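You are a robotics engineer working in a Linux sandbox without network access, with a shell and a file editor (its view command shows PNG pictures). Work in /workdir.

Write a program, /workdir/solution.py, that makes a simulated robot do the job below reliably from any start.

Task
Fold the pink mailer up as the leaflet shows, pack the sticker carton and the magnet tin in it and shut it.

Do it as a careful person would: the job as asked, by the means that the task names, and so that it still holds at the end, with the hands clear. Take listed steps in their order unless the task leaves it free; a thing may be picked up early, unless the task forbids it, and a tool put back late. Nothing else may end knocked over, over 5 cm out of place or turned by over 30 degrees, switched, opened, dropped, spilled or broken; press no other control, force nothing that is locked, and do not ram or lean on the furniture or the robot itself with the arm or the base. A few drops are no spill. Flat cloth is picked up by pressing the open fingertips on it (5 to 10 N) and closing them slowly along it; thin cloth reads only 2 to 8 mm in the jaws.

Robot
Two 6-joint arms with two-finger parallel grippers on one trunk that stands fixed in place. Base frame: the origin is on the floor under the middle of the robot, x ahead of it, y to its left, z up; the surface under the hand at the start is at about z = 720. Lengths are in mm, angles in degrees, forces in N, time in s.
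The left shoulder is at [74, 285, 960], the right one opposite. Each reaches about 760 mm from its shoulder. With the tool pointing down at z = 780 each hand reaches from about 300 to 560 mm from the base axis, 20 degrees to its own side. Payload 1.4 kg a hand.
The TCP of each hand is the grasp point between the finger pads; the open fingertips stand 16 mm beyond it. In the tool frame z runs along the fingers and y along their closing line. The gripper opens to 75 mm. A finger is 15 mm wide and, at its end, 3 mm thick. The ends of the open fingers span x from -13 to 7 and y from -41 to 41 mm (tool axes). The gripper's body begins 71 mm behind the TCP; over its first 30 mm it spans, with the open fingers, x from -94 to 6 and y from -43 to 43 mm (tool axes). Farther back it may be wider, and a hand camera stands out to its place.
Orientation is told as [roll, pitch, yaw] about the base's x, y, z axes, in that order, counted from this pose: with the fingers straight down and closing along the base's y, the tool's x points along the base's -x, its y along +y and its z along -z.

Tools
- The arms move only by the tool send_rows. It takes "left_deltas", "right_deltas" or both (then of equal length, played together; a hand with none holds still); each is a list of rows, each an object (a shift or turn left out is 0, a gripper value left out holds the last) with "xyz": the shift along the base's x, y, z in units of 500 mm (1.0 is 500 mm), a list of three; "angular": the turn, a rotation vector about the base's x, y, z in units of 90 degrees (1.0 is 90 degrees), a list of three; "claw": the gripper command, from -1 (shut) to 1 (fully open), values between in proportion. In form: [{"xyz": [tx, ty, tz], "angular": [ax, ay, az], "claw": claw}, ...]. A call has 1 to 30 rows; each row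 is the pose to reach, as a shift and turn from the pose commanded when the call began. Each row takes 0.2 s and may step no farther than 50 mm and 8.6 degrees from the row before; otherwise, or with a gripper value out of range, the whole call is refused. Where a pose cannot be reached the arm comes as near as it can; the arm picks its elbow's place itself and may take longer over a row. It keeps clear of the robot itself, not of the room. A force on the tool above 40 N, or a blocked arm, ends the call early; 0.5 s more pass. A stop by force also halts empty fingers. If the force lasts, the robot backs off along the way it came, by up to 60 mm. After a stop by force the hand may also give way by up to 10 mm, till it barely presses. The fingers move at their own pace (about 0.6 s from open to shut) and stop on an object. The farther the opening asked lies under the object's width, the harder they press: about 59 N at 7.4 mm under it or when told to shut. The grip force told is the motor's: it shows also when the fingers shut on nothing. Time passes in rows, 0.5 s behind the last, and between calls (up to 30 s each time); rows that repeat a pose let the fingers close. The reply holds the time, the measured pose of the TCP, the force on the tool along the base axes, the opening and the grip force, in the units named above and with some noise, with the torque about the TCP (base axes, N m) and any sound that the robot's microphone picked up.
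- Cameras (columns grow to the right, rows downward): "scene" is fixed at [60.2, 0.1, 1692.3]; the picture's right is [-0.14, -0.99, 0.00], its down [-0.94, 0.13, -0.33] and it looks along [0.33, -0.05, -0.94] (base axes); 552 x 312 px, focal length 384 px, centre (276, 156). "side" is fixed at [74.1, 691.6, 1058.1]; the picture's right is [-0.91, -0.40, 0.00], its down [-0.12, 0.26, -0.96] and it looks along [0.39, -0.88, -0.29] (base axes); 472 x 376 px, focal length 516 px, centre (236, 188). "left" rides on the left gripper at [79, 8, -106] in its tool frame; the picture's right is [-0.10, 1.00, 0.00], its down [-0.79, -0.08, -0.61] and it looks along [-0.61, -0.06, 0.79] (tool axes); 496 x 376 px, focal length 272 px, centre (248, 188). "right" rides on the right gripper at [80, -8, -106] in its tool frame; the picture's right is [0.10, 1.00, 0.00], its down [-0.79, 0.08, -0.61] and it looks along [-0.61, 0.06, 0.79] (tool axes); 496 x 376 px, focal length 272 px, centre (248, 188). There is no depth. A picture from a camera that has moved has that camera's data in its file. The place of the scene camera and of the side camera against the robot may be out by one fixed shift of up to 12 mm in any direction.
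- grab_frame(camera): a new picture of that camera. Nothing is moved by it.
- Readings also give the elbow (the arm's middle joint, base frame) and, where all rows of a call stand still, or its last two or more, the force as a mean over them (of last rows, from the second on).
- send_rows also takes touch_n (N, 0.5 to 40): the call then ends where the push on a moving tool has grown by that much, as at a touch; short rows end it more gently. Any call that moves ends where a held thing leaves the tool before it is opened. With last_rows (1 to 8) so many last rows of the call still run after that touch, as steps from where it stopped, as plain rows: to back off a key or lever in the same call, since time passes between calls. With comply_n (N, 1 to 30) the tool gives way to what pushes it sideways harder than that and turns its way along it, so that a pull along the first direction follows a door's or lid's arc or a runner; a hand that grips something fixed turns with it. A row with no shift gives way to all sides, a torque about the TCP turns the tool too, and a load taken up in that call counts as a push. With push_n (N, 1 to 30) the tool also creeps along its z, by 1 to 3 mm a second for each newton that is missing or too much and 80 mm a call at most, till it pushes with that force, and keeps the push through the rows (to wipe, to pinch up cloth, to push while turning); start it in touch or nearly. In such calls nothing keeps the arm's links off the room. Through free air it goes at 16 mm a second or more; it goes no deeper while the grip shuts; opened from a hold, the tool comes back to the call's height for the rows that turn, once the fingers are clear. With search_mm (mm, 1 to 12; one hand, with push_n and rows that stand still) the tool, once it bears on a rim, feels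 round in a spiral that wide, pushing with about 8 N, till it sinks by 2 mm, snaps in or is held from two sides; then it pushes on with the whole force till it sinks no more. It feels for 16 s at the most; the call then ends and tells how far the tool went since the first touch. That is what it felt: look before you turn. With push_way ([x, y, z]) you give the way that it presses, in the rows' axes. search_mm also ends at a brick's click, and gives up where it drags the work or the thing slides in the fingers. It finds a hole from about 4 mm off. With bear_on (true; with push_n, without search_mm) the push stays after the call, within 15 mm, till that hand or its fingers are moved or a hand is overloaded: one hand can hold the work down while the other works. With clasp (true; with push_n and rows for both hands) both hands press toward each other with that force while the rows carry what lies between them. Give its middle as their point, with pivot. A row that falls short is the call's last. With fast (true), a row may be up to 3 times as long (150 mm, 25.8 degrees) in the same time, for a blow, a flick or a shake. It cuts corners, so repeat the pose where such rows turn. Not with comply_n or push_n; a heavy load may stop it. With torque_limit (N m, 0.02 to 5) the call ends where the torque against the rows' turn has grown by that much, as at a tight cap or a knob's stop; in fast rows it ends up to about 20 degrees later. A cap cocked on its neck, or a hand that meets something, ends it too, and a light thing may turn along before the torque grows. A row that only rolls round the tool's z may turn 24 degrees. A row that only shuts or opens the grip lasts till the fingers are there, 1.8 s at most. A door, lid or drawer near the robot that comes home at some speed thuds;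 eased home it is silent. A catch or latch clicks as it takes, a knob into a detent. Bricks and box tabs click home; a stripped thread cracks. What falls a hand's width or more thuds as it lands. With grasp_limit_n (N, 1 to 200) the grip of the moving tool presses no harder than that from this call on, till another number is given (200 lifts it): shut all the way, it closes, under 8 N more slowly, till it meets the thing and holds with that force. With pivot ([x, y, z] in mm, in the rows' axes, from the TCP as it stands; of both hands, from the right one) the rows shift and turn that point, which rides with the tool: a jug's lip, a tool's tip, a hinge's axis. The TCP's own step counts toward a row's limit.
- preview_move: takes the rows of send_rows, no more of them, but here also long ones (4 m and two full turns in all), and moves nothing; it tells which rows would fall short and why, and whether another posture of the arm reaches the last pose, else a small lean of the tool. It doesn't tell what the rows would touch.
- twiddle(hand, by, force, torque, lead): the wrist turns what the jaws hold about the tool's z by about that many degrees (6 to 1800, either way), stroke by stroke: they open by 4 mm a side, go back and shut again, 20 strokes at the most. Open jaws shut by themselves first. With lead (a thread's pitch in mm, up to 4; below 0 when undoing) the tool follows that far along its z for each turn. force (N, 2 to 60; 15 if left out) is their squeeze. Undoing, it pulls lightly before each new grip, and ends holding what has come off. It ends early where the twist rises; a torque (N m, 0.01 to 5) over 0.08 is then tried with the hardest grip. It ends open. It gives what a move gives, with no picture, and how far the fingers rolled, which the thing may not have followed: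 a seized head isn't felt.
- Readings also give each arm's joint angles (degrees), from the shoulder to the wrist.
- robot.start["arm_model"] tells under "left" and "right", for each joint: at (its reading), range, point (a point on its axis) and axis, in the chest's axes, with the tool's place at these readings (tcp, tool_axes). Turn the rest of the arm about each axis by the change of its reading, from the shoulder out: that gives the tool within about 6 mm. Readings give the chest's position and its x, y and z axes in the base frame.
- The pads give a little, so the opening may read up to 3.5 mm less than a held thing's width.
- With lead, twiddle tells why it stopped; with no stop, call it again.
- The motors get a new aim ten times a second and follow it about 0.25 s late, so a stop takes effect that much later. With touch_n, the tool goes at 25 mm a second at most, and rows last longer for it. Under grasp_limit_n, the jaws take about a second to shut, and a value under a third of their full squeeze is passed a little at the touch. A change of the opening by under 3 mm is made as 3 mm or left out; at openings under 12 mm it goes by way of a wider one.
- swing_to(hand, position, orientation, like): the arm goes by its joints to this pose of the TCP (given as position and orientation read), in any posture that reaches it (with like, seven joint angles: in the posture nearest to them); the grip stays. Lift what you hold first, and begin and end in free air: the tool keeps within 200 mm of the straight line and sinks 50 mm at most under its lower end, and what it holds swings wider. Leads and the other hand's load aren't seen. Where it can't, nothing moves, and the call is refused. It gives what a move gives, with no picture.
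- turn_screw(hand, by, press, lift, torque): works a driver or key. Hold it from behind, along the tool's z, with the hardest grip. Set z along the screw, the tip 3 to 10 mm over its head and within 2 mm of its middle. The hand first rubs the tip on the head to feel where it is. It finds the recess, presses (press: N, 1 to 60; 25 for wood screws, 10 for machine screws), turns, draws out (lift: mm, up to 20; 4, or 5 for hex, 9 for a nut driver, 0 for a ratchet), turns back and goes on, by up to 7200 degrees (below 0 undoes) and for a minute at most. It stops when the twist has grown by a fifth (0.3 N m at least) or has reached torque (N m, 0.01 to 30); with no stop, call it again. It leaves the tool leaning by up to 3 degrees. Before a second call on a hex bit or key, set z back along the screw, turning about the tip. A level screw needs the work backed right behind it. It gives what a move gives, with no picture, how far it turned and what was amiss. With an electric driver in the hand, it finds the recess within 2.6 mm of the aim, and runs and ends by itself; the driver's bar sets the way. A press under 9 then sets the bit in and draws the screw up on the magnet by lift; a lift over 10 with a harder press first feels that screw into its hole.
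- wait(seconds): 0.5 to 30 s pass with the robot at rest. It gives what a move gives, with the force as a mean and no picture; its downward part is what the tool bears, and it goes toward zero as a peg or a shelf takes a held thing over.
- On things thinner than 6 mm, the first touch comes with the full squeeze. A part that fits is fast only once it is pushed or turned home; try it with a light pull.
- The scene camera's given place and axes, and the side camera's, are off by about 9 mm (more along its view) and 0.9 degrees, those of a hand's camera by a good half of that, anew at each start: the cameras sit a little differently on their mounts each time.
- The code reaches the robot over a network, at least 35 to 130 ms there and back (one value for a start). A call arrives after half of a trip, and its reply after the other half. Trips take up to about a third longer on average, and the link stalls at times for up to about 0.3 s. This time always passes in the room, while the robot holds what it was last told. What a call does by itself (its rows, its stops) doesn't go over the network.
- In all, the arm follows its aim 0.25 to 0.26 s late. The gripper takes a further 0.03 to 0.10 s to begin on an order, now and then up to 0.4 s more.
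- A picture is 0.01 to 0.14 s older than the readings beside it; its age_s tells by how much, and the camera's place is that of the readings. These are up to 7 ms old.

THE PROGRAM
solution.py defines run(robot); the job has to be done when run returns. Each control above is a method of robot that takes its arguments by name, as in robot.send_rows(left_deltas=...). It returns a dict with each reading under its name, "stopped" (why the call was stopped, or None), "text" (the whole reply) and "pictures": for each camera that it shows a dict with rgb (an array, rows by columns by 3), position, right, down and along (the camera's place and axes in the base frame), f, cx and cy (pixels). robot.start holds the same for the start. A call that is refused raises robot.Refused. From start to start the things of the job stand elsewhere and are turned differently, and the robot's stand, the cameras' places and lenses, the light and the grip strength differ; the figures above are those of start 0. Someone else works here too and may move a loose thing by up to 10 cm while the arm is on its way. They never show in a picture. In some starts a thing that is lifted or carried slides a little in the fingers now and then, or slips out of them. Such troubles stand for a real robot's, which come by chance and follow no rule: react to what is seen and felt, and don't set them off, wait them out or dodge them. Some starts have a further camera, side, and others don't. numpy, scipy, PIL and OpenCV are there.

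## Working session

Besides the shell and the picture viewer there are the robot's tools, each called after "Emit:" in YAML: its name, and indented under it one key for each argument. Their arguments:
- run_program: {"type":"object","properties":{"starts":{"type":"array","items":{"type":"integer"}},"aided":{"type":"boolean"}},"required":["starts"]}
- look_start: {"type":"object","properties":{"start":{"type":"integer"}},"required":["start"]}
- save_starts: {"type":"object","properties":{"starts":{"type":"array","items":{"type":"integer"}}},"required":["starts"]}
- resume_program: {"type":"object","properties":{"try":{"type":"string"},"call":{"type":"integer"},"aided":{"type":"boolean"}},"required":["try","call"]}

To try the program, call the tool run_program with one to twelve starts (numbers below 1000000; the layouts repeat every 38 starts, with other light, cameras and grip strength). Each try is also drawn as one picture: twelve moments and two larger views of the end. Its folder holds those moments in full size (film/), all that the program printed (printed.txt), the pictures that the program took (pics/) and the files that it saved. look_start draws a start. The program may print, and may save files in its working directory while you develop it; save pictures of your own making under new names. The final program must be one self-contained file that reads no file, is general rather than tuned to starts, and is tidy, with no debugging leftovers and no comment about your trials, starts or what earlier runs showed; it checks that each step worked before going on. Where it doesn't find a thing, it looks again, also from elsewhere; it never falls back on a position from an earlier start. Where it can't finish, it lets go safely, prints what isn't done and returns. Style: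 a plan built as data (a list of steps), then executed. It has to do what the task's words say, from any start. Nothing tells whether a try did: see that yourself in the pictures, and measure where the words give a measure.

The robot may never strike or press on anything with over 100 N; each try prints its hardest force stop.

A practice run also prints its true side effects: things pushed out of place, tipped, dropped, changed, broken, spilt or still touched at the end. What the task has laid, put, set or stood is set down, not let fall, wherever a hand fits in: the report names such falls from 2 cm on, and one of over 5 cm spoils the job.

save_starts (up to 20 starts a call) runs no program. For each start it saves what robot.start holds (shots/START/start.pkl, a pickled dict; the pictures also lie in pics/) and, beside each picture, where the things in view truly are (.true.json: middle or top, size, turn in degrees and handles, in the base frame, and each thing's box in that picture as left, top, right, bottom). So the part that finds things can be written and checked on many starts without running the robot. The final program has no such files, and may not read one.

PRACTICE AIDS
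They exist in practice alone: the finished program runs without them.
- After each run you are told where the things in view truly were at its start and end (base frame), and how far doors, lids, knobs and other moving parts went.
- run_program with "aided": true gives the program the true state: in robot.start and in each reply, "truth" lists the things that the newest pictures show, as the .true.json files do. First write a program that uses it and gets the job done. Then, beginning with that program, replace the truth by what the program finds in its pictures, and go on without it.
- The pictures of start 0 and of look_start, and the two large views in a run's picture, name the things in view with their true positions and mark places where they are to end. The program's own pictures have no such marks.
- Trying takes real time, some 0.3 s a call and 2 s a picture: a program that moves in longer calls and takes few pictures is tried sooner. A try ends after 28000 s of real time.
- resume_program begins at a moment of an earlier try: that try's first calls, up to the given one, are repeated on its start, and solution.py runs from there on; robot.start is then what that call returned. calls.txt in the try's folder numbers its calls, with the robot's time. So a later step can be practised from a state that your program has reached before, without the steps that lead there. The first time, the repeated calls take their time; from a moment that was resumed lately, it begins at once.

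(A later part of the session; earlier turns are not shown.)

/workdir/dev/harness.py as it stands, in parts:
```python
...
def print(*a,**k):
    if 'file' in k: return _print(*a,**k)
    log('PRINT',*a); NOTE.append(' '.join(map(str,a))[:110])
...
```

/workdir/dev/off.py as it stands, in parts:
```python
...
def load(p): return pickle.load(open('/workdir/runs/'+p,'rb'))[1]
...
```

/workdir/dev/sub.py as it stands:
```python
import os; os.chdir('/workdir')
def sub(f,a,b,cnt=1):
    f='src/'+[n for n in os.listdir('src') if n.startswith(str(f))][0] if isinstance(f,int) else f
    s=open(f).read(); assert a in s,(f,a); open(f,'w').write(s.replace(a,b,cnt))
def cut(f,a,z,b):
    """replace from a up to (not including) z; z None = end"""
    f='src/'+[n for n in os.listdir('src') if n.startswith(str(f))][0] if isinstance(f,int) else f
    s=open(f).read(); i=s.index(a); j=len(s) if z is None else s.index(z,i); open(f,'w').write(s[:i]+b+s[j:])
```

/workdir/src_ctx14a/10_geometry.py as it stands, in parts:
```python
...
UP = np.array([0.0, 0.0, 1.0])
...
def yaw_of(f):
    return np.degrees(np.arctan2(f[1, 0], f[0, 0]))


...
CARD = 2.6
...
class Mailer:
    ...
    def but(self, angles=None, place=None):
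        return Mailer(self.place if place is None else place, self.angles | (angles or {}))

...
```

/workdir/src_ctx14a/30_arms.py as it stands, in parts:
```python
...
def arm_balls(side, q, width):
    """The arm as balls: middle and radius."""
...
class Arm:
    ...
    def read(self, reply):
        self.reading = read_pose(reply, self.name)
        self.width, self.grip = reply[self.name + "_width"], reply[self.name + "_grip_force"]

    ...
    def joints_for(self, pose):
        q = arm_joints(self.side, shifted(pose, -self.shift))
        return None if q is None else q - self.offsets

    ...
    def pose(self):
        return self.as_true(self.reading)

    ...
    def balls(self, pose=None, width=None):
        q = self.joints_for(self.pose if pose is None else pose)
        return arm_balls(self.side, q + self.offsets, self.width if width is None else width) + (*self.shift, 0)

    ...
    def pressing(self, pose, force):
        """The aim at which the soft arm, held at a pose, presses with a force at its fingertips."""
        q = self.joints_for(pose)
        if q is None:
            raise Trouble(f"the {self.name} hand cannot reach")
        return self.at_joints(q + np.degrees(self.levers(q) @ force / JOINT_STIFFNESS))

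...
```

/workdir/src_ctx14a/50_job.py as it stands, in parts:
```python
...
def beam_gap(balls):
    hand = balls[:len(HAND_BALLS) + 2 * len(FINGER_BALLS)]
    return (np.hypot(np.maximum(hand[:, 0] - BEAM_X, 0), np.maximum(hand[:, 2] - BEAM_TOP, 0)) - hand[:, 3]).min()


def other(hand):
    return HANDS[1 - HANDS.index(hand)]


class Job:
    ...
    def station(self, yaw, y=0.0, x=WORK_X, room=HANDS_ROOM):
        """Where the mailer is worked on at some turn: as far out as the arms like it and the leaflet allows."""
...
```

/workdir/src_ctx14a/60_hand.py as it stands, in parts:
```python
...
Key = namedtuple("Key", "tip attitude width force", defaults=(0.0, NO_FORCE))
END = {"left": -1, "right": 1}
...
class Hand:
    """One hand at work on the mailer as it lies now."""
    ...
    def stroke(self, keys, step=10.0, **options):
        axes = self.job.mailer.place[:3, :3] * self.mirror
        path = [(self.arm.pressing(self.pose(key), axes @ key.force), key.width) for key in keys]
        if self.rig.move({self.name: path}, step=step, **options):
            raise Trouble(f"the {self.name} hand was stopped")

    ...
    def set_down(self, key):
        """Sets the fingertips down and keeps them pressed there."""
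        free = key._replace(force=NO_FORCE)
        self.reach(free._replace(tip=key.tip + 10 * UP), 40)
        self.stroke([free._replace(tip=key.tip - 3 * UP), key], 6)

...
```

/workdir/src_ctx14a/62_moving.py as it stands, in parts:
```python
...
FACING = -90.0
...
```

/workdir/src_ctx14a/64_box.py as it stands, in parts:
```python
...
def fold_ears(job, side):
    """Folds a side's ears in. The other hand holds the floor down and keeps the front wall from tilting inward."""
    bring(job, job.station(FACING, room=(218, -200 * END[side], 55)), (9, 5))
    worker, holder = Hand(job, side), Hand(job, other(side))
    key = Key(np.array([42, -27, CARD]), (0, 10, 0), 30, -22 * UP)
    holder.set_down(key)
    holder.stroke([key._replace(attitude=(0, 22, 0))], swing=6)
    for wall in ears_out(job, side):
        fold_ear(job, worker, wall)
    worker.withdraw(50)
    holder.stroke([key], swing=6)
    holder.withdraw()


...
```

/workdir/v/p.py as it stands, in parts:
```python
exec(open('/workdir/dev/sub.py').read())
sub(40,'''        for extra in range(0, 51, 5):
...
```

```bash
cd /workdir; for r in runs/07[2-7]_start*; do grep -H "out of reach" $r/log.txt | cut -c1-260; done | sed 's/approached as far as the arm can//; s/runs\///; s/log.txt//' | head -40; cat dev/dry.py | head -120
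```

```text
075_start29/:   [628] ['left hand out of reach, : row 4 (row 4: the arm would meet the other arm; short by 4.0 mm and 3.0 degrees)']
077_start39/:   [246] ["left hand out of reach, : row 3 (row 3: the arm would meet the robot's body; short by 11.0 mm and 2.0 degrees)"]
077_start39/:   [294] ["left hand out of reach, : row 3 (row 3: the arm would meet the robot's body; short by 11.0 mm and 2.0 degrees)"]
077_start39/:   [342] ["left hand out of reach, : row 3 (row 3: the arm would meet the robot's body; short by 10.0 mm and 2.0 degrees)"]
077_start39/:   [390] ["left hand out of reach, : row 3 (row 3: the arm would meet the robot's body; short by 9.0 mm and 2.0 degrees)"]
077_start39/:   [433] ["left hand out of reach, : row 3 (row 3: the arm would meet the robot's body; short by 10.0 mm and 2.0 degrees)"]
"""kinematic dry run of the whole plan on given starts: crashes, reach, row limits, clearances"""
exec(open('/workdir/dev/off.py').read())
import os,json,traceback,collections
g=m.__dict__; R=Rotation
class Refused(Exception): pass
def where(): return '/'.join(f.name for f in traceback.extract_stack() if f.filename=='<string>' and f.name not in ('look','move','send','stroke','travel','<module>','carry_out','<lambda>','attempt'))
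class Mock:
    Refused=Refused
    def __init__(s,n): s.start=pickle.load(open(f'/workdir/shots/{n}/start.pkl','rb')); s.t=0; s.n=0; s.warn={}
    def note(s,kind,v):
        k=(kind,s.step[-12:]+':'+where()); s.warn[k]=min(v,s.warn.get(k,99))
    def reply(s,text=''):
        r={'time_s':s.t,'stopped':None,'text':text}
        for h in HANDS:
            T=s.P[h]; r[h+'_position']=T[:3,3]; r[h+'_orientation']=R.from_matrix(T[:3,:3]@TOOL_DOWN.T).as_euler('xyz',degrees=True)
            r[h+'_width']=s.W[h]; r[h+'_ft_force']=[0,0,0]; r[h+'_torque']=[0,0,0]; r[h+'_grip_force']=0; r[h+'_joint angles']=[0]*7
        return r
    def send_rows(s,**k):
        s.n+=1; job=s.job; w=where()
        for h in HANDS:
            T0=last=s.C[h]; a=job.arms[h]
            for i,row in enumerate(k.get(h+'_deltas',[])):
                T=frame(R.from_rotvec(np.array(row['angular'])*90,degrees=True).as_matrix()@T0[:3,:3],T0[:3,3]+500*np.array(row['xyz']))
                d,an=apart(last,T)
                if d>50 or an>8.6: raise Refused(f'step {d:.0f} {an:.1f}')
                last=T; s.W[h]=(row['claw']+1)*37.5
                if i%2==0 or i==len(k[h+'_deltas'])-1:
                    p=a.as_true(T); B=a.balls(p,s.W[h])
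                    if beam_gap(B)<0: s.note('beam',beam_gap(B))
                    if a.margin(p)<2.5: s.note('joint%d'%np.argmin(np.minimum(a.joints_for(p)-JOINT_RANGE[:,0],JOINT_RANGE[:,1]-a.joints_for(p))),a.margin(p))
                    if job.leaflet is not None:
                        v=gap(B,balls_at(apply(job.leaflet,LEAFLET_GRID),17))
                        if v<10: s.note('leaflet',v)
                    if 'carry' not in w:
                        for n,pl in s.things.items():
                            v=gap(B,balls_at(apply(pl,THING_GRID),10))
                            if v<5 and n not in job.packed: s.note(n,v)
                    if w.endswith('go') or w.endswith('carry/move'):
                        v=gap(B,balls_at(card_points(job.mailer),3)) if job.mailer else 99
                        if v<-1: s.note('card',v)
            s.P[h]=last; s.C[h]=last
            dz=TABLE_Z+55*('hold_ridge' in w)-apply(a.as_true(last),TIP)[2]
            if dz>0: s.P[h]=shifted(last,(0,0,dz))
            if h+'_deltas' in k and w.endswith('seat_tabs/grip'): s.W[h]=9
            if h+'_deltas' in k and 'carry' in w:
                name=[f.f_locals['name'] for f,_ in traceback.walk_stack(None) if f.f_code.co_name=='carry'][0]
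                if s.W[h]<1: s.W[h]=THING_WIDTH[name]; s.things[name]=frame(a.as_true(last)[:3,:3]@TOOL_DOWN,apply(a.as_true(last),TIP)*(1,1,0)+(0,0,720))
        v=gap(*[a.balls(a.as_true(s.P[h]),s.W[h]) for h,a in job.arms.items()])
        if v<3: s.note('hands',v)
        s.t+=.2*len(k.get('left_deltas') or k.get('right_deltas'))+.5
        return s.reply('heard: click, click' if 'seat_tabs' in w else '')
    def grab_frame(s,camera): s.n+=1; return {'pictures':{camera:s.start['pictures'][camera]}}
    def swing_to(s,**k): return s.reply()
    def wait(s,seconds): return s.reply()
def track(self,*a,hands=HANDS,**k):
    for h in hands: self.watch(h)
Job.track=track; find_leaflet0=find_leaflet
for n in map(int,sys.argv[1:]):
    mock=Mock(n); job=mock.job=Job(mock); mock.P={h:a.command.copy() for h,a in job.arms.items()}; mock.C=dict(mock.P); mock.W={h:a.width for h,a in job.arms.items()}
    T={t['name']:t for t in json.load(open(f'/workdir/shots/{n}/pics/000_scene.true.json'))['things']}
    mock.things={k:on_table(*T[N]['centre'][:2],T[N]['yaw']) for k,N in (('carton','sticker carton'),('tin','magnet tin'))}
    g['spot_thing']=lambda p,name,mid,reach,level=720:(on_table(*mock.things[name][:2,3],yaw_of(mock.things[name])),1.0)
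    M=Mailer(on_table(*T['pink mailer']['centre'][:2],T['pink mailer']['yaw']))
    def cal(rig,guess):
        for name,arm in rig.arms.items():
            arm.offsets=np.array(eval(os.environ.get('OFF','[0]*6')),float); u=shifted(PARKED[name],(30,-180*arm.side,0)); arm.shift=np.array(eval(os.environ.get('SH','[0]*3')),float)-(arm.as_true(u)-u)[:3,3]
        for name,arm in rig.arms.items():
            V=viewpoints(arm,apply(guess.place,BLANK_MIDDLE))
            if len(V)<4: print('  few views',name,len(V))
            for pose in V+[PARKED[name]]: rig.travel(name,[pose],75)
        return M
    p0=Picture(mock.start['pictures']['scene']); [hide_balls(p0,a.balls()) for a in job.arms.values()]; LF=find_leaflet0(p0,M); g['find_leaflet']=lambda *a:LF
    g['calibrate']=cal; g['find_blank']=lambda p:M
    try:
        for step in PLAN:
            mock.step=step.name
            if not carry_out(job,step): print('  FAILED',step.name); break
        let_go(job)
    except Exception: print(traceback.format_exc()[-700:])
    print(n,'t=%.0f calls %d'%(mock.t,mock.n),'x',job.station(0)[0,3].round(),job.station(-90)[0,3].round(),'; '.join(f'{k[0]} {k[1]} {v:.0f}' for k,v in mock.warn.items()))
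```

```bash
cd /workdir; sed -n 160,182p runs/077_start39/log.txt | cut -c1-420; grep -n "offsets\|leaflet" runs/077_start39/log.txt | head -5 | cut -c1-300; cat dev/harness.py
```

```text
[225] LOOK share 0.84 n 895 1s (361,-40,-2) err(0,-4,-0) front=88 back=84 lid=-36 tuck=12 lfe=-41 lbe=-39 rfe=-41 rbe=-39
STEP 4 @171 raise the back wall: ok x1 (361,-40,-2) err(0,-4,-0) front=88 back=84 lid=-36 tuck=12 lfe=-41 lbe=-39 rfe=-41 rbe=-39 
== checkpoint 226 step 5 fold the right ears in t=284.0
#### fold the right ears in try 1
  229 reach l(-39,-58,42.9) w42 F(0,-0,-1) | 
  231 grip l(-40,-58,38.2) w2.5 g51 F(-0,-0,-1) | 
  232 take_front l(-47,75,38.8) w2.5 g51 F(-1,0,1) | back=83 x=377 y=3 yaw=-90
  233 settle l(-41,-58,38.8) w2.5 g51 F(-0,-0,1) | x=374 y=6
  234 withdraw l(-40,-59,38.8) w2.5 g51 F(0,0,-0) | 
  235 grip l(-41,-58,38.5) w36 F(-0,-0,0) | 
  236 withdraw l(-55,-61,95.2) w36 F(0,-0,1) | 
[241] LOOK share 0.88 n 968 0s (374,4,-90) err(0,-2,0) front=87 back=82 lid=-36 tuck=12 lfe=-41 lbe=-39 rfe=-41 rbe=-38
  243 reach l(-42,-30,14.7) w30 F(0,0,-1) | 
  245 set_down l(-41,-29,-2.8) w29 F(-1,-0,-18) | 
   [246] ["left hand out of reach, approached as far as the arm can: row 3 (row 3: the arm would meet the robot's body; short by 11.0 mm and 2.0 degrees)"]
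  247 fold_ears l(-40,-27,2.3) w30 F(0,0,-3) | 
  249 reach r(118,111,16.8) w0 F(-1,0,-0) | 
  251 fold_ear r(126,51,11.9) w0 F(1,-0,1) | back=86 rbe=7 x=370 yaw=-93
  252 follow r(127,45,13.8) w0 F(0,-0,0) | rbe=9 x=368 yaw=-95
  253 follow r(122,36,12.0) w0 F(-0,-0,0) | rbe=13 x=366
  254 follow r(115,30,12.3) w0 F(-1,-0,-0) | rbe=16 x=363 yaw=-99
  255 fold_ear r(56,61,25.9) w0 F(-1,0,-1) | ro=-2 back=99 rbe=5 rw=47 lid=-32 x=360 y=70 yaw=-92
  256 fold_ear r(136,55,14.8) w0 F(-0,0,-0) | ro=0 back=86 rw=22 x=358 y=76 yaw=-98
1:== checkpoint 1 step 0 find the blank and the leaflet t=1.1
2:#### find the blank and the leaflet try 1
14:STEP 0 @1 find the blank and the leaflet: ok x1 (291,-101,-81) err(-2,-3,0)  

# ================================================================ DEV HARNESS
import pickle, os, time, traceback, glob, sys, types
np.set_printoptions(suppress=True, linewidth=200, precision=1)
FT=False; CHEAT=False; UNTIL=None; SAVE=True
_LOG=None
def log(*a):
    global _LOG
    if _LOG is None: _LOG=open('log.txt','w')
    print(*a,file=_LOG,flush=True)
TRUE={'front wall':'front','back wall':'back','lid':'lid','tuck flap':'tuck'}
for _s in ('left','right'): TRUE.update({f'{_s} {k}':f'{_s} {v}' for k,v in {'front ear':'front ear','back ear':'back ear','outer wall':'outer','wall top':'top','inner wall':'inner','lid wing':'wing'}.items()})
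def short(n): return ''.join(w[0] for w in n.split()) if ' ' in n else n
class Spy:
    def __init__(s, robot, n=0):
        s._r=robot; s.start=robot.start; s.n=n; s.Refused=robot.Refused; s.T={}; s.last=robot.start; s.job=None; s.heard=[]; s.eat(robot.start)
    def eat(s,r):
        for t in r.get('truth') or []: s.T[t['name'].replace('pink mailer','').strip()]=t
    def angles(s): return {TRUE[n]:t['now'] for n,t in s.T.items() if n in TRUE and 'now' in t}
    def __getattr__(s,name):
        f=getattr(s._r,name)
        def call(**k):
            try: r=f(**k)
            except s.Refused as e: log('   REFUSED',name,e); raise
            s.n+=1; s.eat(r)
            if r.get('stopped'): log('   [%d] stopped: %s'%(s.n,r['stopped'][:70]),'before',s.last['left_ft_force'],s.last['right_ft_force'],'after',r['left_ft_force'],r['right_ft_force'])
            if 'time_s' in r: s.last=r
            if 'time_s' in r:
                extra=[l for l in r['text'].split('\n') if l and not l.startswith(('time_s','left_','right_','chest','left joints','right joints','stopped','stops so far'))]
                if extra: log('   [%d]'%s.n,extra)
            return r
        return call
def _reg():
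    m=types.ModuleType('<run_path>'); m.__dict__.update(globals()); sys.modules['<run_path>']=m
def _key(r): return (round(r['time_s'],2),tuple(r['left_position']),tuple(r['right_position']))
def checkpoint(job,number,tag=''):
    _reg(); spy=job.rig.robot
    if not SAVE: return
    spy.wait(seconds=0.5); job.rig.robot=None; job.rig.reply={k:v for k,v in spy.last.items() if k not in ('pictures','truth')}
    pickle.dump((_key(spy.last),spy.n,number,spy.T,job),open(f'ck_{spy.n:04d}.pkl','wb')); job.rig.robot=spy
    log(f'== checkpoint {spy.n} step {number} {tag} t={spy.last["time_s"]}')
def restore(robot):
    _reg(); best=(1e9,); me=np.hstack(_key(robot.start))
    for p in sorted(glob.glob('/workdir/runs/*/ck_*.pkl'),reverse=True):
        if int(p.split('/')[3][:3])<67: break
        rec=pickle.load(open(p,'rb')); d=np.abs(np.hstack(rec[0])-me)*([5]+[1]*6)
        if d.sum()<best[0]: best=(d.sum(),p,rec)
    k,n,number,T,job=best[2]
    if best[0]>0.01: _print('restored',best[1],'off',best[0],k,_key(robot.start))
    if best[0]>15: raise SystemExit('no checkpoint')
    spy=Spy(robot,n); spy.T=T; job.rig.robot=spy; spy.job=job; return job,number
_SEEN={}
def changes(spy):
    now={short(k):v for k,v in spy.angles().items()}; out=[]; m=spy.T.get('')
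    if m: now.update(x=m['centre'][0],y=m['centre'][1],yaw=m['yaw'],tilt=m['tilt'])
    for n,c in (('sticker carton','C'),('magnet tin','T')):
        if n in spy.T: now.update({c+a:v for a,v in zip('xyz',spy.T[n]['centre'])})
        if abs(v-_SEEN.get(k,0))>=1.5: out.append('%s=%.0f'%(k,v)); _SEEN[k]=v
    return ' '.join(out)
_send=Rig.send
def _send2(self,rows,options,*a):
    r=_send(self,rows,options,*a); job=self.robot.job
    names=[f.name for f in traceback.extract_stack() if f.name not in ('move','_send2','stroke','run','carry_out','_carry_out','<module>','travel','__enter__','__exit__')][-2:]
    I=inverse(job.mailer.place) if job.mailer else np.eye(4); f=lambda v:'('+','.join('%.0f'%x for x in v)+')'; g=lambda v:'(%.0f,%.0f,%.1f)'%tuple(v)
    A=self.arms; ch=changes(self.robot); r0=self.robot.last
    if names[-1] not in ('go','settle') or ch:
        log('  %d'%self.robot.n,names[-1],*['%s%s w%s F%s'%(h[0],g(apply(I,A[h].tip)),'%.1f g%.0f'%(A[h].width,A[h].grip) if A[h].grip>2 and A[h].width>1 else '%.0f'%A[h].width,f(I[:3,:3]@A[h].push())+(f(r0[h+'_ft_force']) if FT else '')) for h in rows],'|',ch)
    return r
Rig.send=_send2
def state(job):
    m=job.mailer; spy=job.rig.robot; t=spy.angles(); T=spy.T.get('')
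    if m is None: return ''
    s='(%.0f,%.0f,%.0f)'%(*m.place[:2,3],yaw_of(m.place))
    if T: s+=' err(%.0f,%.0f,%.0f)'%(*(m.place[:2,3]-T['centre'][:2]),wrap(yaw_of(m.place)-T['yaw']))
    return s+' '+' '.join(f'{short(n)}={a:.0f}'+(f'[{t[n]:.0f}]' if n in t and abs(t[n]-a)>4 else '') for n,a in m.angles.items() if abs(a)>3 or abs(t.get(n,0))>3)
_track=Job.track; _look=Rig.look; _PICS=[]
def _look2(self,name):
    p=_look(self,name); _PICS.append((name,p)); del _PICS[:-3]; return p
Rig.look=_look2
def _track2(self,*ranges,hands=HANDS,**k):
    prior=self.mailer; t0=time.process_time(); fit=_track(self,*ranges,hands=hands,**k); spy=self.rig.robot
    log(f'[{spy.n}] LOOK share {fit.share():.2f} n {fit.found.sum()} {time.process_time()-t0:.0f}s',state(self))
    if SAVE:
        _reg(); pics=[(n,cv2.imencode('.png',p.rgb.astype(np.uint8))[1],p.camera,p.focal,p.centre,p.level,p.slack,np.packbits(p.free>.5)) for n,p in _PICS[-1-len(hands):]]
        pickle.dump(dict(pics=pics,prior=prior,ranges=ranges,locked=set(self.locked),true=spy.angles(),place=spy.T.get(''),got=self.mailer),open(f'look_{spy.n:04d}.pkl','wb'))
    if CHEAT:
        fixed={f"{side} {part}" for side in self.locked for part in SIDE_PARTS}
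        bad={n:a for n,a in spy.angles().items() if abs(a-self.mailer.angles[n])>(7 if ' ' not in n else 14) and n not in fixed}
        if bad: log('   CHEAT',bad); NOTE.append('cheat '+' '.join(f'{short(n)}={self.mailer.angles[n]:.0f}[{a:.0f}]' for n,a in bad.items())); self.assume(bad)
    return fit
Job.track=_track2
_spot=spot_thing
def spot_thing(picture,name,middle,reach,level=TABLE_Z):
    r=_spot(picture,name,middle,reach,level)
    if r[0] is not None: log('   spot',name,'eye z %.0f reach %d match %.2f off %.0f'%(picture.eye[2],reach,r[1],np.linalg.norm(r[0][:2,3]-middle[:2])))
    return r
NOTE=[]
_print=print
def print(*a,**k):
    if 'file' in k: return _print(*a,**k)
    log('PRINT',*a); NOTE.append(' '.join(map(str,a))[:110])
def _carry_out(job,number,step):
    tries=[0]
    def act(job):
        if tries[0]: checkpoint(job,number,'retry')
        tries[0]+=1; log(f'#### {step.name} try {tries[0]}'); step.act(job)
    checkpoint(job,number,step.name); n0=job.rig.robot.n; NOTE.clear()
    try: ok=carry_out(job,step._replace(act=act))
    except Exception: ok=False; log(traceback.format_exc()); NOTE.append(traceback.format_exc()[-300:])
    line=f'STEP {number} @{n0} {step.name}: {"ok" if ok else "FAILED"} x{tries[0]} {state(job)} {"; ".join(NOTE)}'; log(line)
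    if tries[0]>1 or not ok or NOTE: _print(f'{number}@{n0} {step.name}: {"ok" if ok else "FAILED"} x{tries[0]}',"; ".join(NOTE)[:300])
    return ok
def begin(robot):
    if robot.start['time_s']>0.3: return restore(robot)
    spy=Spy(robot); job=spy.job=Job(spy); return job,0
def run(robot):
    job,first=begin(robot); t0=time.time()
    for number,step in list(enumerate(PLAN))[first:UNTIL]:
        if not _carry_out(job,number,step): break
    else: checkpoint(job,number+1,'end')
    if UNTIL is None: let_go(job)
    _print('end',number,state(job),'real %.0fs'%(time.time()-t0))
```

```bash
cd /workdir; cat dev/off.py; cat dev/build.sh; cat > /tmp/b1.py <<'E'
exec(open('/workdir/dev/off.py').read())
import glob
for run in sorted(glob.glob('/workdir/runs/07[257]_start*')):
    cks=sorted(glob.glob(run+'/ck_*.pkl'))
    for p in cks:
        rec=pickle.load(open(p,'rb'))
        if rec[2]==5: break
    job=rec[4]; out=[]
    for side in ('right','left'):
        job.mailer=job.mailer.but(place=job.station(FACING, room=(218, -200 * END[side], 55)))
        h=Hand(job,other(side)); arm=h.arm; o=[]
        for pitch,y in ((22,-27),(16,-33),(10,-39)):
            key=Key(np.array([42,y,CARD]),(0,pitch,0),30,-22*UP)
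            aim=arm.pressing(h.pose(key),-22*UP); q=arm.joints_for(aim)
            o.append('%.0f/%.0f'%(beam_gap(arm_balls(arm.side,q,30)),beam_gap(arm.balls(aim,30))))
        out.append('x=%.0f '%job.mailer.place[0,3]+' '.join(o))
    print(run[-11:],' | '.join(out))
E
python3 /tmp/b1.py
```

```text
import glob,sys,types,pickle
src=''.join(open(f).read() for f in sorted(glob.glob('/workdir/src/*.py')))
m=types.ModuleType('<run_path>'); exec(src,m.__dict__); sys.modules['<run_path>']=m; globals().update({k:v for k,v in m.__dict__.items() if not k.startswith('__')})
np.set_printoptions(suppress=True,linewidth=200,precision=1)
def load(p): return pickle.load(open('/workdir/runs/'+p,'rb'))[1]
def hand_pts(w,start=20):
    P=[]
    for z in np.arange(16-start,-61,-6.):
        x0,x1,t=[np.interp(-z,-FINGER[:,0],FINGER[:,k]) for k in (1,2,3)]
        for x in np.linspace(x0,x1,max(2,int((x1-x0)/10))):
            for s in (-1,1): P+=[(x,s*(w/2+t),z,0),(x,s*w/2,z,0)]
    for z in (-62,-71):
        for x in np.linspace(-94,6,9): P+=[(x,s*y,z,0) for s in(-1,1) for y in (0,20,43)]
    return np.vstack([P,HAND_BALLS])
def fine_card(mailer,skip=()):
    g=np.array([(x,y,CARD/2) for x in np.arange(-216,217,5.) for y in np.arange(-114,280,5.)]); p=panel_at(g[:,:2]).astype(int)-1
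    g=np.vstack([g,RIM_POINT+CARD/2*UP]); p=np.concatenate([p,RIM_PANEL]); k=(p>=0)&~np.isin(p,[NAMES.index(n) for n in skip])
    return placed(np.array(list(mailer.frames().values())),p[k],g[k]),p[k]
from scipy.spatial import cKDTree
class Card:
    def __init__(s,mailer,skip=()): pts,s.p=fine_card(mailer,skip); s.t=cKDTree(pts)
    def gap(s,pose,w,start=20):
        h=hand_pts(w,start); P=apply(pose,h[:,:3]); d,i=s.t.query(P); d=d-h[:,3]-1.3; k=d.argmin(); tb=(P[:,2]-h[:,3]).min()-TABLE_Z
        return (d[k],NAMES[s.p[i[k]]]) if d[k]<tb else (tb,'table')
def box_tool(place,s,tip,lean,pitch,roll=0):
    t=np.tan(np.radians([lean,pitch])); r=np.radians(roll)
    return place@tool_at(np.array(tip)*(s,1,1),(-s*t[0],t[1],-1),np.array([s*np.sin(r),-np.cos(r),0]))
#!/bin/bash
# build.sh : final build ; build.sh dev 'python lines' [file]: dev build
cd /workdir
if [ -n "$1" ]; then (cat src/*.py dev/harness.py; echo "$2"; [ -n "$3" ] && cat $3) > solution.py; else cat src/*.py > solution.py; fi
python3 -c "import ast;ast.parse(open('solution.py').read())"
072_start13 x=407 22/23 35/36 48/50 | x=408 20/24 33/37 47/51
072_start15 x=408 24/22 37/35 51/49 | x=408 26/21 40/35 54/49
072_start16 x=408 21/23 33/36 47/50 | x=408 15/25 28/38 40/51
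072_start17 x=408 22/23 35/36 48/50 | x=408 27/22 40/35 55/49
/072_start2 x=408 25/22 38/35 52/49 | x=408 31/21 45/34 59/49
072_start21 x=408 20/24 33/37 46/51 | x=408 20/23 33/36 47/50
072_start22 x=408 25/23 38/36 51/50 | x=408 21/23 34/36 48/50
072_start23 x=408 26/23 39/36 53/50 | x=408 21/23 33/36 47/50
/072_start3 x=408 18/24 30/37 44/51 | x=408 20/23 33/36 47/50
/072_start4 x=408 25/23 38/36 52/50 | x=408 20/23 33/36 47/50
/072_start7 x=408 18/24 31/37 44/51 | x=408 24/22 38/35 52/49
/072_start9 x=408 24/23 37/36 51/50 | x=408 24/22 37/36 51/50
075_start12 x=408 18/25 30/38 44/51 | x=408 24/22 37/35 51/49
/075_start2 x=408 25/22 38/35 52/50 | x=408 30/21 44/34 58/49
075_start21 x=408 21/24 34/37 47/50 | x=408 21/23 34/36 48/50
075_start24 x=408 20/24 33/37 46/51 | x=408 25/22 38/36 53/50
075_start25 x=408 20/24 33/37 47/51 | x=408 22/22 36/35 50/49
075_start26 x=408 17/24 30/37 43/51 | x=408 25/22 39/35 53/49
075_start29 x=408 15/26 27/38 40/52 | x=408 21/23 34/36 48/50
075_start30 x=408 25/23 38/36 52/50 | x=408 21/23 34/36 48/50
075_start32 x=408 32/21 45/34 60/48 | x=408 22/23 35/36 48/50
075_start34 x=408 22/23 35/36 49/50 | x=408 19/24 32/37 45/51
075_start35 x=408 19/24 32/37 45/51 | x=408 21/23 34/36 47/50
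075_start37 x=408 17/25 29/38 42/51 | x=408 25/23 38/36 52/50
077_start38 x=408 26/22 40/35 54/49 | x=408 31/21 45/34 59/48
077_start39 x=372 -21/-6 -9/6 3/19 | x=408 22/23 35/36 49/50
077_start43 x=408 27/22 40/35 54/49 | x=408 22/23 36/36 49/50
077_start44 x=408 26/22 39/35 53/49 | x=408 20/23 34/36 48/50
077_start46 x=403 19/18 32/31 46/45 | x=382 -6/1 6/13 19/27
077_start48 x=408 19/24 32/37 46/51 | x=408 26/22 40/35 54/49
077_start49 x=408 27/22 40/35 54/49 | x=379 -2/-3 10/10 24/23
077_start50 x=408 16/25 29/38 43/52 | x=408 24/22 38/35 52/49
077_start52 x=408 16/24 29/37 42/51 | x=408 23/22 36/35 50/49
077_start65 x=408 15/24 28/37 42/51 | x=408 21/23 34/36 48/50
077_start69 x=408 25/23 38/36 52/50 | x=408 27/21 41/35 55/49
077_start74 x=408 19/24 31/37 45/51 | x=408 18/24 31/37 44/51
```

```bash
cd /workdir; python3 - <<'E'
exec(open('dev/sub.py').read())
sub('64','''    key = Key(np.array([42, -27, CARD]), (0, 10, 0), 30, -22 * UP)
    holder.set_down(key)
    holder.stroke([key._replace(attitude=(0, 22, 0))], swing=6)
''','''    pitch = np.interp(job.mailer.place[0, 3], (378, 405), (10, 22))
    key = Key(np.array([42, pitch - 49, CARD]), (0, pitch - 12, 0), 30, -22 * UP)
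    holder.set_down(key)
    holder.stroke([key._replace(attitude=(0, pitch, 0))], swing=6)
''')
E
sed -i "s/if beam_gap(B)<0: s.note('beam',beam_gap(B))/if beam_gap(B)<8: s.note('beam',beam_gap(B))/" dev/dry.py
time (python3 dev/dry.py $(seq 0 18) > /tmp/dry_a.txt 2>&1 & python3 dev/dry.py $(seq 19 37) > /tmp/dry_b.txt 2>&1; wait); cat /tmp/dry_a.txt /tmp/dry_b.txt | cut -c1-700
```

```text
0 t=789 calls 485 x 408.0 408.0 
1 t=805 calls 499 x 403.0 403.0 beam ight ears in:fold_ears/bring/set_at/take_front 5; beam ight ears in:fold_ears -17; beam ight ears in:fold_ears/fold_ear 0
2 t=794 calls 491 x 408.0 408.0 
3 t=809 calls 506 x 408.0 408.0 
4 t=809 calls 506 x 408.0 408.0 
5 t=793 calls 491 x 408.0 408.0 
6 t=810 calls 506 x 408.0 408.0 
7 t=791 calls 491 x 408.0 408.0 
8 t=806 calls 499 x 408.0 408.0 
9 t=807 calls 506 x 408.0 408.0 
10 t=795 calls 491 x 408.0 408.0 
11 t=784 calls 490 x 408.0 408.0 
12 t=797 calls 491 x 408.0 408.0 
13 t=799 calls 504 x 408.0 408.0 
14 t=808 calls 506 x 408.0 408.0 
15 t=806 calls 506 x 408.0 408.0 
16 t=791 calls 491 x 408.0 408.0 
17 t=795 calls 491 x 408.0 408.0 
18 t=797 calls 491 x 408.0 408.0 
19 t=810 calls 506 x 408.0 408.0 
20 t=791 calls 489 x 408.0 408.0 beam e front wall:raise_front/lay_crosswise/bring/slide_blank/drag 5
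21 t=798 calls 491 x 408.0 408.0 
22 t=806 calls 506 x 408.0 408.0 
23 t=791 calls 489 x 408.0 408.0 
24 t=803 calls 504 x 408.0 408.0 
25 t=793 calls 491 x 408.0 408.0 
26 t=808 calls 506 x 408.0 408.0 
27 t=778 calls 477 x 408.0 408.0 
28 t=790 calls 492 x 408.0 408.0 
29 t=807 calls 506 x 408.0 408.0 
30 t=801 calls 504 x 408.0 408.0 beam e front wall:raise_front/lay_crosswise/bring/slide_blank/drag 3
31 t=791 calls 489 x 408.0 408.0 
32 t=805 calls 506 x 408.0 408.0 
33 t=788 calls 489 x 408.0 408.0 
34 t=796 calls 491 x 408.0 408.0 
35 t=777 calls 477 x 408.0 408.0 
36 t=790 calls 492 x 408.0 408.0 
37 t=804 calls 504 x 408.0 408.0 Traceback (most recent call last):
  File "<stdin>", line 2, in <module>
  File "<string>", line 4, in sub
FileNotFoundError: [Errno 2] No such file or directory: '64'

real	1m55.078s
user	3m45.733s
sys	0m0.561s
```

```bash
cd /workdir; cat dev/sub.py; cat > /tmp/b2.py <<'E'
exec(open('/workdir/dev/off.py').read())
import glob,json
for run in sorted(glob.glob('/workdir/runs/07[57]_start*')):
    cks=sorted(glob.glob(run+'/ck_*.pkl'))
    for p in cks:
        rec=pickle.load(open(p,'rb'))
        if rec[2]==5: break
    job=rec[4]; n=int(run.split('start')[1])
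    T={t['name']:t for t in json.load(open(f'/workdir/shots/{n%38}/pics/000_scene.true.json'))['things']}
    L=[(k,v.get('centre'),v.get('yaw')) for k,v in rec[3].items() if 'leaf' in k]
    L0=[(v.get('centre'),v.get('yaw')) for k,v in T.items() if 'leaf' in k]
    print(n,job.leaflet[:3,3],round(yaw_of(job.leaflet)),L,L0)
E
python3 /tmp/b2.py; grep -n "def find_leaflet" -A40 src/25_things.py
```

```text
import os; os.chdir('/workdir')
def sub(f,a,b,cnt=1):
    f='src/'+[n for n in os.listdir('src') if n.startswith(str(f))][0] if isinstance(f,int) else f
    s=open(f).read(); assert a in s,(f,a); open(f,'w').write(s.replace(a,b,cnt))
def cut(f,a,z,b):
    """replace from a up to (not including) z; z None = end"""
    f='src/'+[n for n in os.listdir('src') if n.startswith(str(f))][0] if isinstance(f,int) else f
    s=open(f).read(); i=s.index(a); j=len(s) if z is None else s.index(z,i); open(f,'w').write(s[:i]+b+s[j:])
12 [ 703.4 -247.3  720. ] -20 [] []
2 [742. -24. 720.] 0 [] []
21 [ 767.3 -149.3  720. ] -3 [] []
24 [676.1 -95.7 720. ] -16 [] []
25 [ 766.5 -201.   720. ] 6 [] []
26 [762.4 -49.4 720. ] -4 [] []
29 [754.3  27.3 720. ] -6 [] []
30 [643.  60. 720.] 0 [] []
32 [706.1  26.8 720. ] -16 [] []
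34 [719.4 -79.9 720. ] 15 [] []
35 [ 753.6 -152.4  720. ] 7 [] []
37 [652.7  63.5 720. ] -9 [] []
38 [ 615.  -210.6  720. ] -7 [] []
39 [597.5 -55.3 720. ] -9 [('mailer leaflet', [694.0, -74.0, 853.0], -99.0)] []
43 [ 643.4 -153.8  720. ] -12 [('mailer leaflet', [738.0, -179.0, 853.0], -102.0)] []
44 [666.7 -54.6 720. ] 6 [] []
46 [597.3 -45.9 720. ] 3 [] []
48 [ 774.2 -119.3  720. ] 16 [] []
49 [600.1 -29.6 720. ] 4 [] []
50 [ 702.5 -240.7  720. ] -20 [] []
52 [789.   15.7 720. ] 7 [] []
65 [704.6 -59.  720. ] -7 [] []
69 [ 646.2 -238.3  720. ] -18 [] []
74 [706.2   4.5 720. ] 16 [] []
55:def find_leaflet(picture, mailer):
56-    """The middle of the leaflet's foot, with x pointing away from the robot: the longest step from wood to paper."""
57-    free = picture.free * (1 - cv2.dilate(picture.covered(mailer.outlines()), np.ones((7, 7))))
58-    blue = np.log(picture.soft[..., 2] + 10)
59-    grid = np.stack(np.meshgrid(np.arange(-180, 220, 3.0), np.arange(-600, 601, 6.0), [0.0]), -1)[:, :, 0]
60-    best = (-np.inf, None)
61-    for yaw in np.arange(-36, 37, 1.5):
62-        pixels = picture.project(apply(on_table(670, 0, yaw), grid))
63-        shade, seen = sample(blue, pixels), sample(free, pixels) > 0.99
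64-        step = (np.clip(shade[:, 4:] - shade[:, :-4], -0.3, 0.3) - 0.08) * seen[:, 4:] * seen[:, :-4]
65-        _, score, _, (column, row) = cv2.minMaxLoc(cv2.blur(step, (3, int(LEAFLET_WIDTH / 6))))
66-        if score > best[0]:
67-            best = (score, on_table(670, 0, yaw) @ frame(position=grid[row, column + 2]))
68-    return best[1] if best[0] > 0.04 else None
```

```bash
cd /workdir; python3 - <<'E'
exec(open('dev/sub.py').read())
sub(64,'''    key = Key(np.array([42, -27, CARD]), (0, 10, 0), 30, -22 * UP)
    holder.set_down(key)
    holder.stroke([key._replace(attitude=(0, 22, 0))], swing=6)
''','''    pitch = np.interp(job.mailer.place[0, 3], (378, 405), (10, 22))
    key = Key(np.array([42, pitch - 49, CARD]), (0, pitch - 12, 0), 30, -22 * UP)
    holder.set_down(key)
    holder.stroke([key._replace(attitude=(0, pitch, 0))], swing=6)
''')
E
python3 dev/dry.py 1 8 11 | cut -c1-700;  OFF=0,0,0,-5,0,0 SH=0,0,0 python3 dev/dry.py 1 8 11 | cut -c1-700; grep -n "def " src/10_geometry.py | head -40
```

```text
1 t=804 calls 499 x 403.0 403.0 beam ight ears in:fold_ears/bring/set_at/take_front 5; beam ight ears in:fold_ears 8; beam ight ears in:fold_ears/fold_ear 0
8 t=806 calls 499 x 408.0 408.0 
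11 t=784 calls 490 x 408.0 408.0 
1 t=806 calls 499 x 403.0 403.0 beam e front wall:raise_front/lay_crosswise/bring/slide_blank/drag 8; beam ight ears in:fold_ears/bring/set_at/take_front 5; beam ight ears in:fold_ears 6; beam ight ears in:fold_ears/fold_ear 0
8 t=809 calls 499 x 408.0 408.0 
11 t=787 calls 490 x 408.0 408.0 
21:def unit(v):
26:def capped(v, most):
30:def turn(axis, degrees):
34:def frame(rotation=None, position=(0, 0, 0)):
42:def inverse(f):
46:def apply(f, points):
50:def twist(x):
55:def turn_about(point, axis, degrees):
60:def on_table(x, y, yaw):
64:def yaw_of(f):
68:def wrap(degrees):
85:def mirrored(points, sx=1, sy=1):
89:def both_halves(points):
93:def mailer_panels():
108:        def strip(x0, y0, x1, y1):
131:    def __init__(self, place, angles=None):
135:    def but(self, angles=None, place=None):
138:    def frames(self):
146:    def outlines(self):
```

```bash
cd /workdir; cat src/10_geometry.py src/25_things.py src/40_calibrate.py
```

```text
import contextlib
import itertools
import re
from collections import namedtuple
from functools import partial

import cv2
import numpy as np
from scipy.optimize import least_squares
from scipy.spatial.distance import cdist
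from scipy.spatial.transform import Rotation

# ---------------------------------------------------------------- frames

TABLE_Z = 720.0
UP = np.array([0.0, 0.0, 1.0])
TOOL_DOWN = np.diag([-1.0, 1.0, -1.0])
HANDS = ("left", "right")


def unit(v):
    v = np.asarray(v, float)
    return v / np.linalg.norm(v)


def capped(v, most):
    return v * min(1.0, most / (np.linalg.norm(v) + 1e-9))


def turn(axis, degrees):
    return cv2.Rodrigues(unit(axis) * np.radians(degrees))[0]


def frame(rotation=None, position=(0, 0, 0)):
    result = np.eye(4)
    if rotation is not None:
        result[:3, :3] = rotation
    result[:3, 3] = position
    return result


def inverse(f):
    return frame(f[:3, :3].T, -f[:3, :3].T @ f[:3, 3])


def apply(f, points):
    return np.asarray(points, float) @ f[:3, :3].T + f[:3, 3]


def twist(x):
    """The frame given by a rotation vector in degrees and a shift."""
    return frame(cv2.Rodrigues(np.radians(np.asarray(x[:3], float)))[0], x[3:6])


def turn_about(point, axis, degrees):
    rotation = turn(axis, degrees)
    return frame(rotation, point - rotation @ np.asarray(point, float))


def on_table(x, y, yaw):
    return frame(turn(UP, yaw), (x, y, TABLE_Z))


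def yaw_of(f):
    return np.degrees(np.arctan2(f[1, 0], f[0, 0]))


def wrap(degrees):
    return (degrees + 180.0) % 360.0 - 180.0


# ---------------------------------------------------------------- the mailer
# The mailer's frame lies on the table under the middle of its floor, with x
# along its long side and y toward the lid. Outlines are those of the flat blank.

CARD = 2.6
FLOOR_X, FLOOR_Y, WALL = 93.1, 56.5, 59.2
EAR_X, EAR_END = 89.9, 142.2
TOP_X, INNER_X, INNER_END = 152.3, 159.2, 217.0
LID_Y, TUCK_Y, TUCK_END = 115.7, 225.3, 278.0
WING_X, WING_END = 82.0, 131.7
SLOT_X, SLOT_Y = (84.3, 88.7), (18.0, 42.0)


def mirrored(points, sx=1, sy=1):
    return [(sx * x, sy * y) for x, y in points]


def both_halves(points):
    return points + mirrored(points, sx=-1)[::-1]


def mailer_panels():
    """name: (parent, a point of the hinge, the way from the hinge into the panel, outline)."""
    notch = [(10 * np.sin(a), -LID_Y + 10 * np.cos(a)) for a in np.radians([90, 68, 45, 22, 1])]
    corner = [(58.5 + 19 * np.cos(a), TUCK_END - 19 + 19 * np.sin(a)) for a in np.radians([0, 22, 45, 68, 90])]
    panels = {
        "floor": (None, None, None, both_halves([(FLOOR_X, -FLOOR_Y), (FLOOR_X, FLOOR_Y)])),
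        "front": ("floor", (0, -FLOOR_Y), (0, -1), both_halves([(EAR_X, -FLOOR_Y), (EAR_X, -LID_Y)] + notch)),
        "back": ("floor", (0, FLOOR_Y), (0, 1), both_halves([(EAR_X, FLOOR_Y), (EAR_X, LID_Y)])),
        "lid": ("back", (0, LID_Y), (0, 1), both_halves([(WING_X, LID_Y), (WING_X, TUCK_Y)])),
        "tuck": ("lid", (0, TUCK_Y), (0, 1), both_halves([(77.5, TUCK_Y)] + corner)),
    }
    ear = [(EAR_X, 59.8), (138.5, 60.6), (EAR_END, 64.5), (EAR_END, 97.8), (117.3, 111.8), (EAR_X, 113.8)]
    wing = [(WING_X, 117.8), (94, 120.7), (104, 127.2), (113.8, 136.6), (123.7, 151), (WING_END, 164),
            (WING_END, 200.8), (WING_X, 218.3)]
    for s, side in ((-1, "left"), (1, "right")):
        def strip(x0, y0, x1, y1):
            return mirrored([(x0, -y0), (x1, -y1), (x1, y1), (x0, y0)], s)
        panels[side + " outer"] = ("floor", (s * FLOOR_X, 0), (s, 0), strip(FLOOR_X, 58, TOP_X, 58))
        panels[side + " top"] = (side + " outer", (s * TOP_X, 0), (s, 0), strip(TOP_X, 54.8, INNER_X, 54.6))
        panels[side + " inner"] = (side + " top", (s * INNER_X, 0), (s, 0), strip(INNER_X, 54.6, INNER_END, 51.8))
        panels[side + " front ear"] = ("front", (s * EAR_X, 0), (s, 0), mirrored(ear, s, -1))
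        panels[side + " back ear"] = ("back", (s * EAR_X, 0), (s, 0), mirrored(ear, s))
        panels[side + " wing"] = ("lid", (s * WING_X, 0), (s, 0), mirrored(wing, s))
    return panels


PANELS = mailer_panels()
SLOTS = [mirrored([(SLOT_X[0], SLOT_Y[0]), (SLOT_X[1], SLOT_Y[0]), (SLOT_X[1], SLOT_Y[1]), (SLOT_X[0], SLOT_Y[1])],
                  sx, sy) for sx in (-1, 1) for sy in (-1, 1)]


NAMES = list(PANELS)
SIDE_PARTS = ("outer", "top", "inner", "front ear", "back ear")


class Mailer:
    """Where the mailer lies and how far each crease is folded, named by the panel beyond it."""

    def __init__(self, place, angles=None):
        self.place = place
        self.angles = dict.fromkeys(NAMES[1:], 0.0) | (angles or {})

    def but(self, angles=None, place=None):
        return Mailer(self.place if place is None else place, self.angles | (angles or {}))

    def frames(self):
        """For each panel, the frame that takes it from the flat blank to where it is."""
        frames = {"floor": self.place}
        for name, angle in self.angles.items():
            parent, hinge, way, _ = PANELS[name]
            frames[name] = frames[parent] @ turn_about((*hinge, CARD / 2), (way[1], -way[0], 0), angle)
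        return frames

    def outlines(self):
        return [apply(f, [(x, y, CARD / 2) for x, y in PANELS[name][3]]) for name, f in self.frames().items()]

# ---------------------------------------------------------------- the other things

THING_HEIGHT = 17.0
THING_WIDTH = {"carton": 48.0, "tin": 54.0}
LEAFLET_WIDTH, LEAFLET_LEAN = 420.0, 62.0


def thing_layers(picture, name, free):
    """Three images: where a thing's own colour shows, how light it is, and where neither wood nor pink shows."""
    red, green, blue = np.log(np.moveaxis(picture.rgb, 2, 0) + 15)
    greener, bluer = (tint - np.median(tint[free]) for tint in (green - red, blue - red))
    foreign = np.clip(np.maximum(greener, bluer - 0.25) / 0.1, 0, 1)
    if name == "carton":
        layers = np.clip((greener - 0.22) / 0.25, 0, 1), red, foreign
    else:
        layers = np.clip((blue - green - 0.2) / 0.2, 0, 1), blue + np.clip(blue - green, 0, 1), foreign
    return [np.where(free, layer, np.median(layer[free])) for layer in layers]


def thing_patterns(name, yaw, cell):
    """What those images are weighted with, round the middle of the thing's top."""
    def zone(least, most):
        inside = np.clip(0.5 + np.minimum(out - least, most - out) / cell, 0, 1)
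        return (inside / inside.sum()).astype(np.float32)

    x, y = np.meshgrid(*[np.arange(-int(52 / cell), int(52 / cell) + 1) * cell] * 2)
    if name == "carton":
        along, across = np.abs(np.tensordot(turn(UP, -yaw)[:2, :2], [x, y], 1))
        out = np.maximum(along - 37.5, across - 24)
        return zone(-5.5, 0) - zone(-30, -7), 0.5 * (zone(-10, -5.5) - zone(-5.5, -1.5)), zone(-30, 0)
    out = np.hypot(x, y) - 27
    return 3 * (zone(-30, -6) - zone(-4, 8)), zone(-5, 0) - zone(0, 5), zone(-30, -1)


def spot_thing(picture, name, middle, reach, level=TABLE_Z):
    """The place of a thing that lies on a level within a reach of a point, and how well it matches, up to about 1."""
    pixels = np.stack(np.meshgrid(*map(np.arange, picture.free.shape[::-1])), -1)
    free = (picture.free > 0) & (picture.on_level(pixels, level)[..., 0] > 170)
    if not free.any():
        return None, 0.0
    layers, yaw = thing_layers(picture, name, free), 90.0
    for cell, spare, turns in ((3.0, int(reach / 3), np.arange(-90, 90, 10)), (1.0, 7, np.arange(-8, 9, 1))):
        maps = [from_above(picture, layer, middle, int(52 / cell) + spare, cell, level + THING_HEIGHT) for layer in layers]
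        matches = []
        for angle in yaw + turns if name == "carton" else [0.0]:
            colour, edge, filled = (cv2.matchTemplate(image, pattern, cv2.TM_CCORR)
                                    for image, pattern in zip(maps, thing_patterns(name, angle, cell)))
            _, score, _, corner = cv2.minMaxLoc(np.minimum(colour, 0.3) + np.minimum(edge, 4 * colour) + 1.5 * (filled - 1))
            matches.append((score, angle, middle[:2] + (np.array(corner) - spare) * cell))
        score, yaw, middle = max(matches, key=lambda match: match[0])
    return frame(turn(UP, yaw), (*middle, level)), score


def find_leaflet(picture, mailer):
    """The middle of the leaflet's foot, with x pointing away from the robot: the longest step from wood to paper."""
    free = picture.free * (1 - cv2.dilate(picture.covered(mailer.outlines()), np.ones((7, 7))))
    blue = np.log(picture.soft[..., 2] + 10)
    grid = np.stack(np.meshgrid(np.arange(-180, 220, 3.0), np.arange(-600, 601, 6.0), [0.0]), -1)[:, :, 0]
    best = (-np.inf, None)
    for yaw in np.arange(-36, 37, 1.5):
        pixels = picture.project(apply(on_table(670, 0, yaw), grid))
        shade, seen = sample(blue, pixels), sample(free, pixels) > 0.99
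        step = (np.clip(shade[:, 4:] - shade[:, :-4], -0.3, 0.3) - 0.08) * seen[:, 4:] * seen[:, :-4]
        _, score, _, (column, row) = cv2.minMaxLoc(cv2.blur(step, (3, int(LEAFLET_WIDTH / 6))))
        if score > best[0]:
            best = (score, on_table(670, 0, yaw) @ frame(position=grid[row, column + 2]))
    return best[1] if best[0] > 0.04 else None

# ---------------------------------------------------------------- calibration

BLANK_MIDDLE = np.array([0.0, 60.0, CARD])
PARKED = {"left": tool_at(np.array([290.0, 380.0, 930.0]), -UP, (-1, 0, 0)),
          "right": tool_at(np.array([290.0, -380.0, 930.0]), -UP, (-1, 0, 0))}


def viewpoints(arm, target):
    """Poses of different lean and roll from which the hand's camera looks at a point."""
    heading = np.degrees(np.arctan2(target[1] - 300 * arm.side, target[0] - 60))
    poses = []
    for lean, sway, roll in ((10, 0, 0), (5, 20, 55), (25, 20, -10), (25, -20, 10), (5, -20, -55)):
        for stretch, extra in itertools.product((1, 3), range(0, 51, 5)):
            rotation = spin(2, heading) @ spin(1, -lean - extra) @ spin(0, sway) @ TOOL_DOWN @ spin(2, roll)
            camera = target - rotation @ unit([-0.33, 0, 0.94]) * (270 + stretch * extra)
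            pose = frame(rotation, camera - rotation @ arm.mount[:3, 3])
            if arm.margin(pose) > 10 and pose[0, 3] > 240 and beam_gap(arm.balls(pose)) > 15:
                poses.append(pose)
                break
    return poses


def fit_arms(rig, views, tips, place):
    """Fits joint offsets, camera mounts and the blank's place to outline and fingertip sightings."""
    mounts = {name: arm.mount for name, arm in rig.arms.items()}
    spread = np.array([0.35, 0.35, 0.4, 2.5, 2.5, 2.5, 0.35, 0.35, 0.35, 4, 4, 4, 4, 4, 2.5])
    marks = FINGERTIP_MARK * [[1, -1, 1], [1, 1, 1]]

    def adopt(x):
        for k, (name, arm) in enumerate(rig.arms.items()):
            part = x[15 * k:15 * k + 15] * spread
            arm.offsets, arm.mount, arm.shift = part[:6], mounts[name] @ twist(part[6:12]), np.zeros(3)
            usual = shifted(PARKED[name], (30, -180 * arm.side, 0))
            arm.shift = part[12:] - (arm.as_true(usual) - usual)[:3, 3]
        return place @ twist([0, 0, x[30], x[31], x[32], 0])

    def misfit(x):
        blank = adopt(x)
        errors = [x[:30]]
        for name, reading, picture, points, pixels in views:
            camera = rig.arms[name].as_true(reading) @ rig.arms[name].mount
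            errors.append((picture.project(apply(blank, points), camera) - pixels).ravel() / 1.5)
        for name, (picture, pixels) in tips.items():
            errors.append((picture.project(marks, rig.arms[name].mount) - pixels).ravel() / 0.5)
        return np.concatenate(errors)

    return adopt(least_squares(misfit, least_squares(misfit, np.zeros(33)).x, loss="soft_l1").x)


def find_blank(picture):
    fit = Fit([picture], search_mailer(picture, Mailer(on_table(400, -50, 0)), 360, np.arange(0, 360, 5), 6), radii=(5, 3, 2))
    if fit.share() < 0.5 or fit.found.sum() < 120:
        raise Trouble("the blank is not to be seen")
    return fit.mailer


def sight_blank(picture, guess):
    """The camera's place from which the flat blank looks as in a picture, or None; it may be some degrees off."""
    picture.slack = (4.0, 20.0)
    rough = search_mailer(picture, guess, 70, np.arange(-9, 10, 3))
    fits = []
    for start, radii in ((rough, (16, 12, 8, 5, 3, 2)), (rough, (28, 20, 12, 8, 5, 3, 2)), (guess, (28, 20, 12, 8, 5, 3, 2))):
        fits.append(Fit([picture], start, (8.0, 3.0), radii=radii))
        if fits[-1].share() > 0.6:
            break
    fit = max(fits, key=Fit.share)
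    return fit if fit.share() > 0.5 and fit.found.sum() > 75 else None


def pink_level(fit):
    """The pinkness halfway between the fitted blank and what lies round it."""
    picture = fit.pictures[0]
    picture.camera = fit.cameras[0]
    inside = picture.covered(fit.mailer.outlines())
    around = cv2.dilate(inside, np.ones((25, 25))) - inside
    return np.mean([np.median(picture.pinkness[mask * picture.free > 0]) for mask in (inside, around)])


def calibrate(rig, guess):
    """Looks at the flat blank from several sides with each hand, and so learns the arms and the cameras."""
    views, tips = [], {}
    for name, arm in rig.arms.items():
        sightings = []
        for pose in viewpoints(arm, apply(guess.place, BLANK_MIDDLE)):
            rig.travel(name, [pose], FULL_WIDTH)
            picture = rig.look(name)
            hide_gripper(picture, arm.pose, arm.width, 18)
            sightings.append(find_fingertips(picture, arm.pose))
            fit = sight_blank(picture, guess)
            if fit is not None:
                points = fit.marks[0][1][np.linspace(0, len(fit.marks[0][1]) - 1, 12).astype(int)]
                views.append((name, arm.reading, picture, points,
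                              picture.project(apply(fit.mailer.place, points), fit.cameras[0])))
                rig.levels[name] = pink_level(fit)
        sightings = [pixels for pixels in sightings if pixels is not None]
        if sum(view[0] == name for view in views) < 3 or not sightings:
            raise Trouble(f"the {name} camera does not make out the blank")
        tips[name] = (picture, np.median(sightings, 0))
        rig.travel(name, [PARKED[name]], FULL_WIDTH)
    picture = rig.look("scene")
    seen = find_blank(picture)
    if np.any(np.array(apart(seen.place, guess.place)) > (5, 1.5)):
        raise Trouble("the blank was moved")
    place = fit_arms(rig, views, tips, guess.place)
    picture.slack, told = (0.9, 10.0), picture.camera
    picture.camera = place @ inverse(seen.place) @ told
    fit = Fit([picture], Mailer(place), (0.1, 0.03), radii=(5, 3, 2))
    rig.scene_fix = fit.cameras[0] @ inverse(told) @ rig.scene_fix
    rig.levels["scene"] = pink_level(fit)
    return Mailer(place)
```

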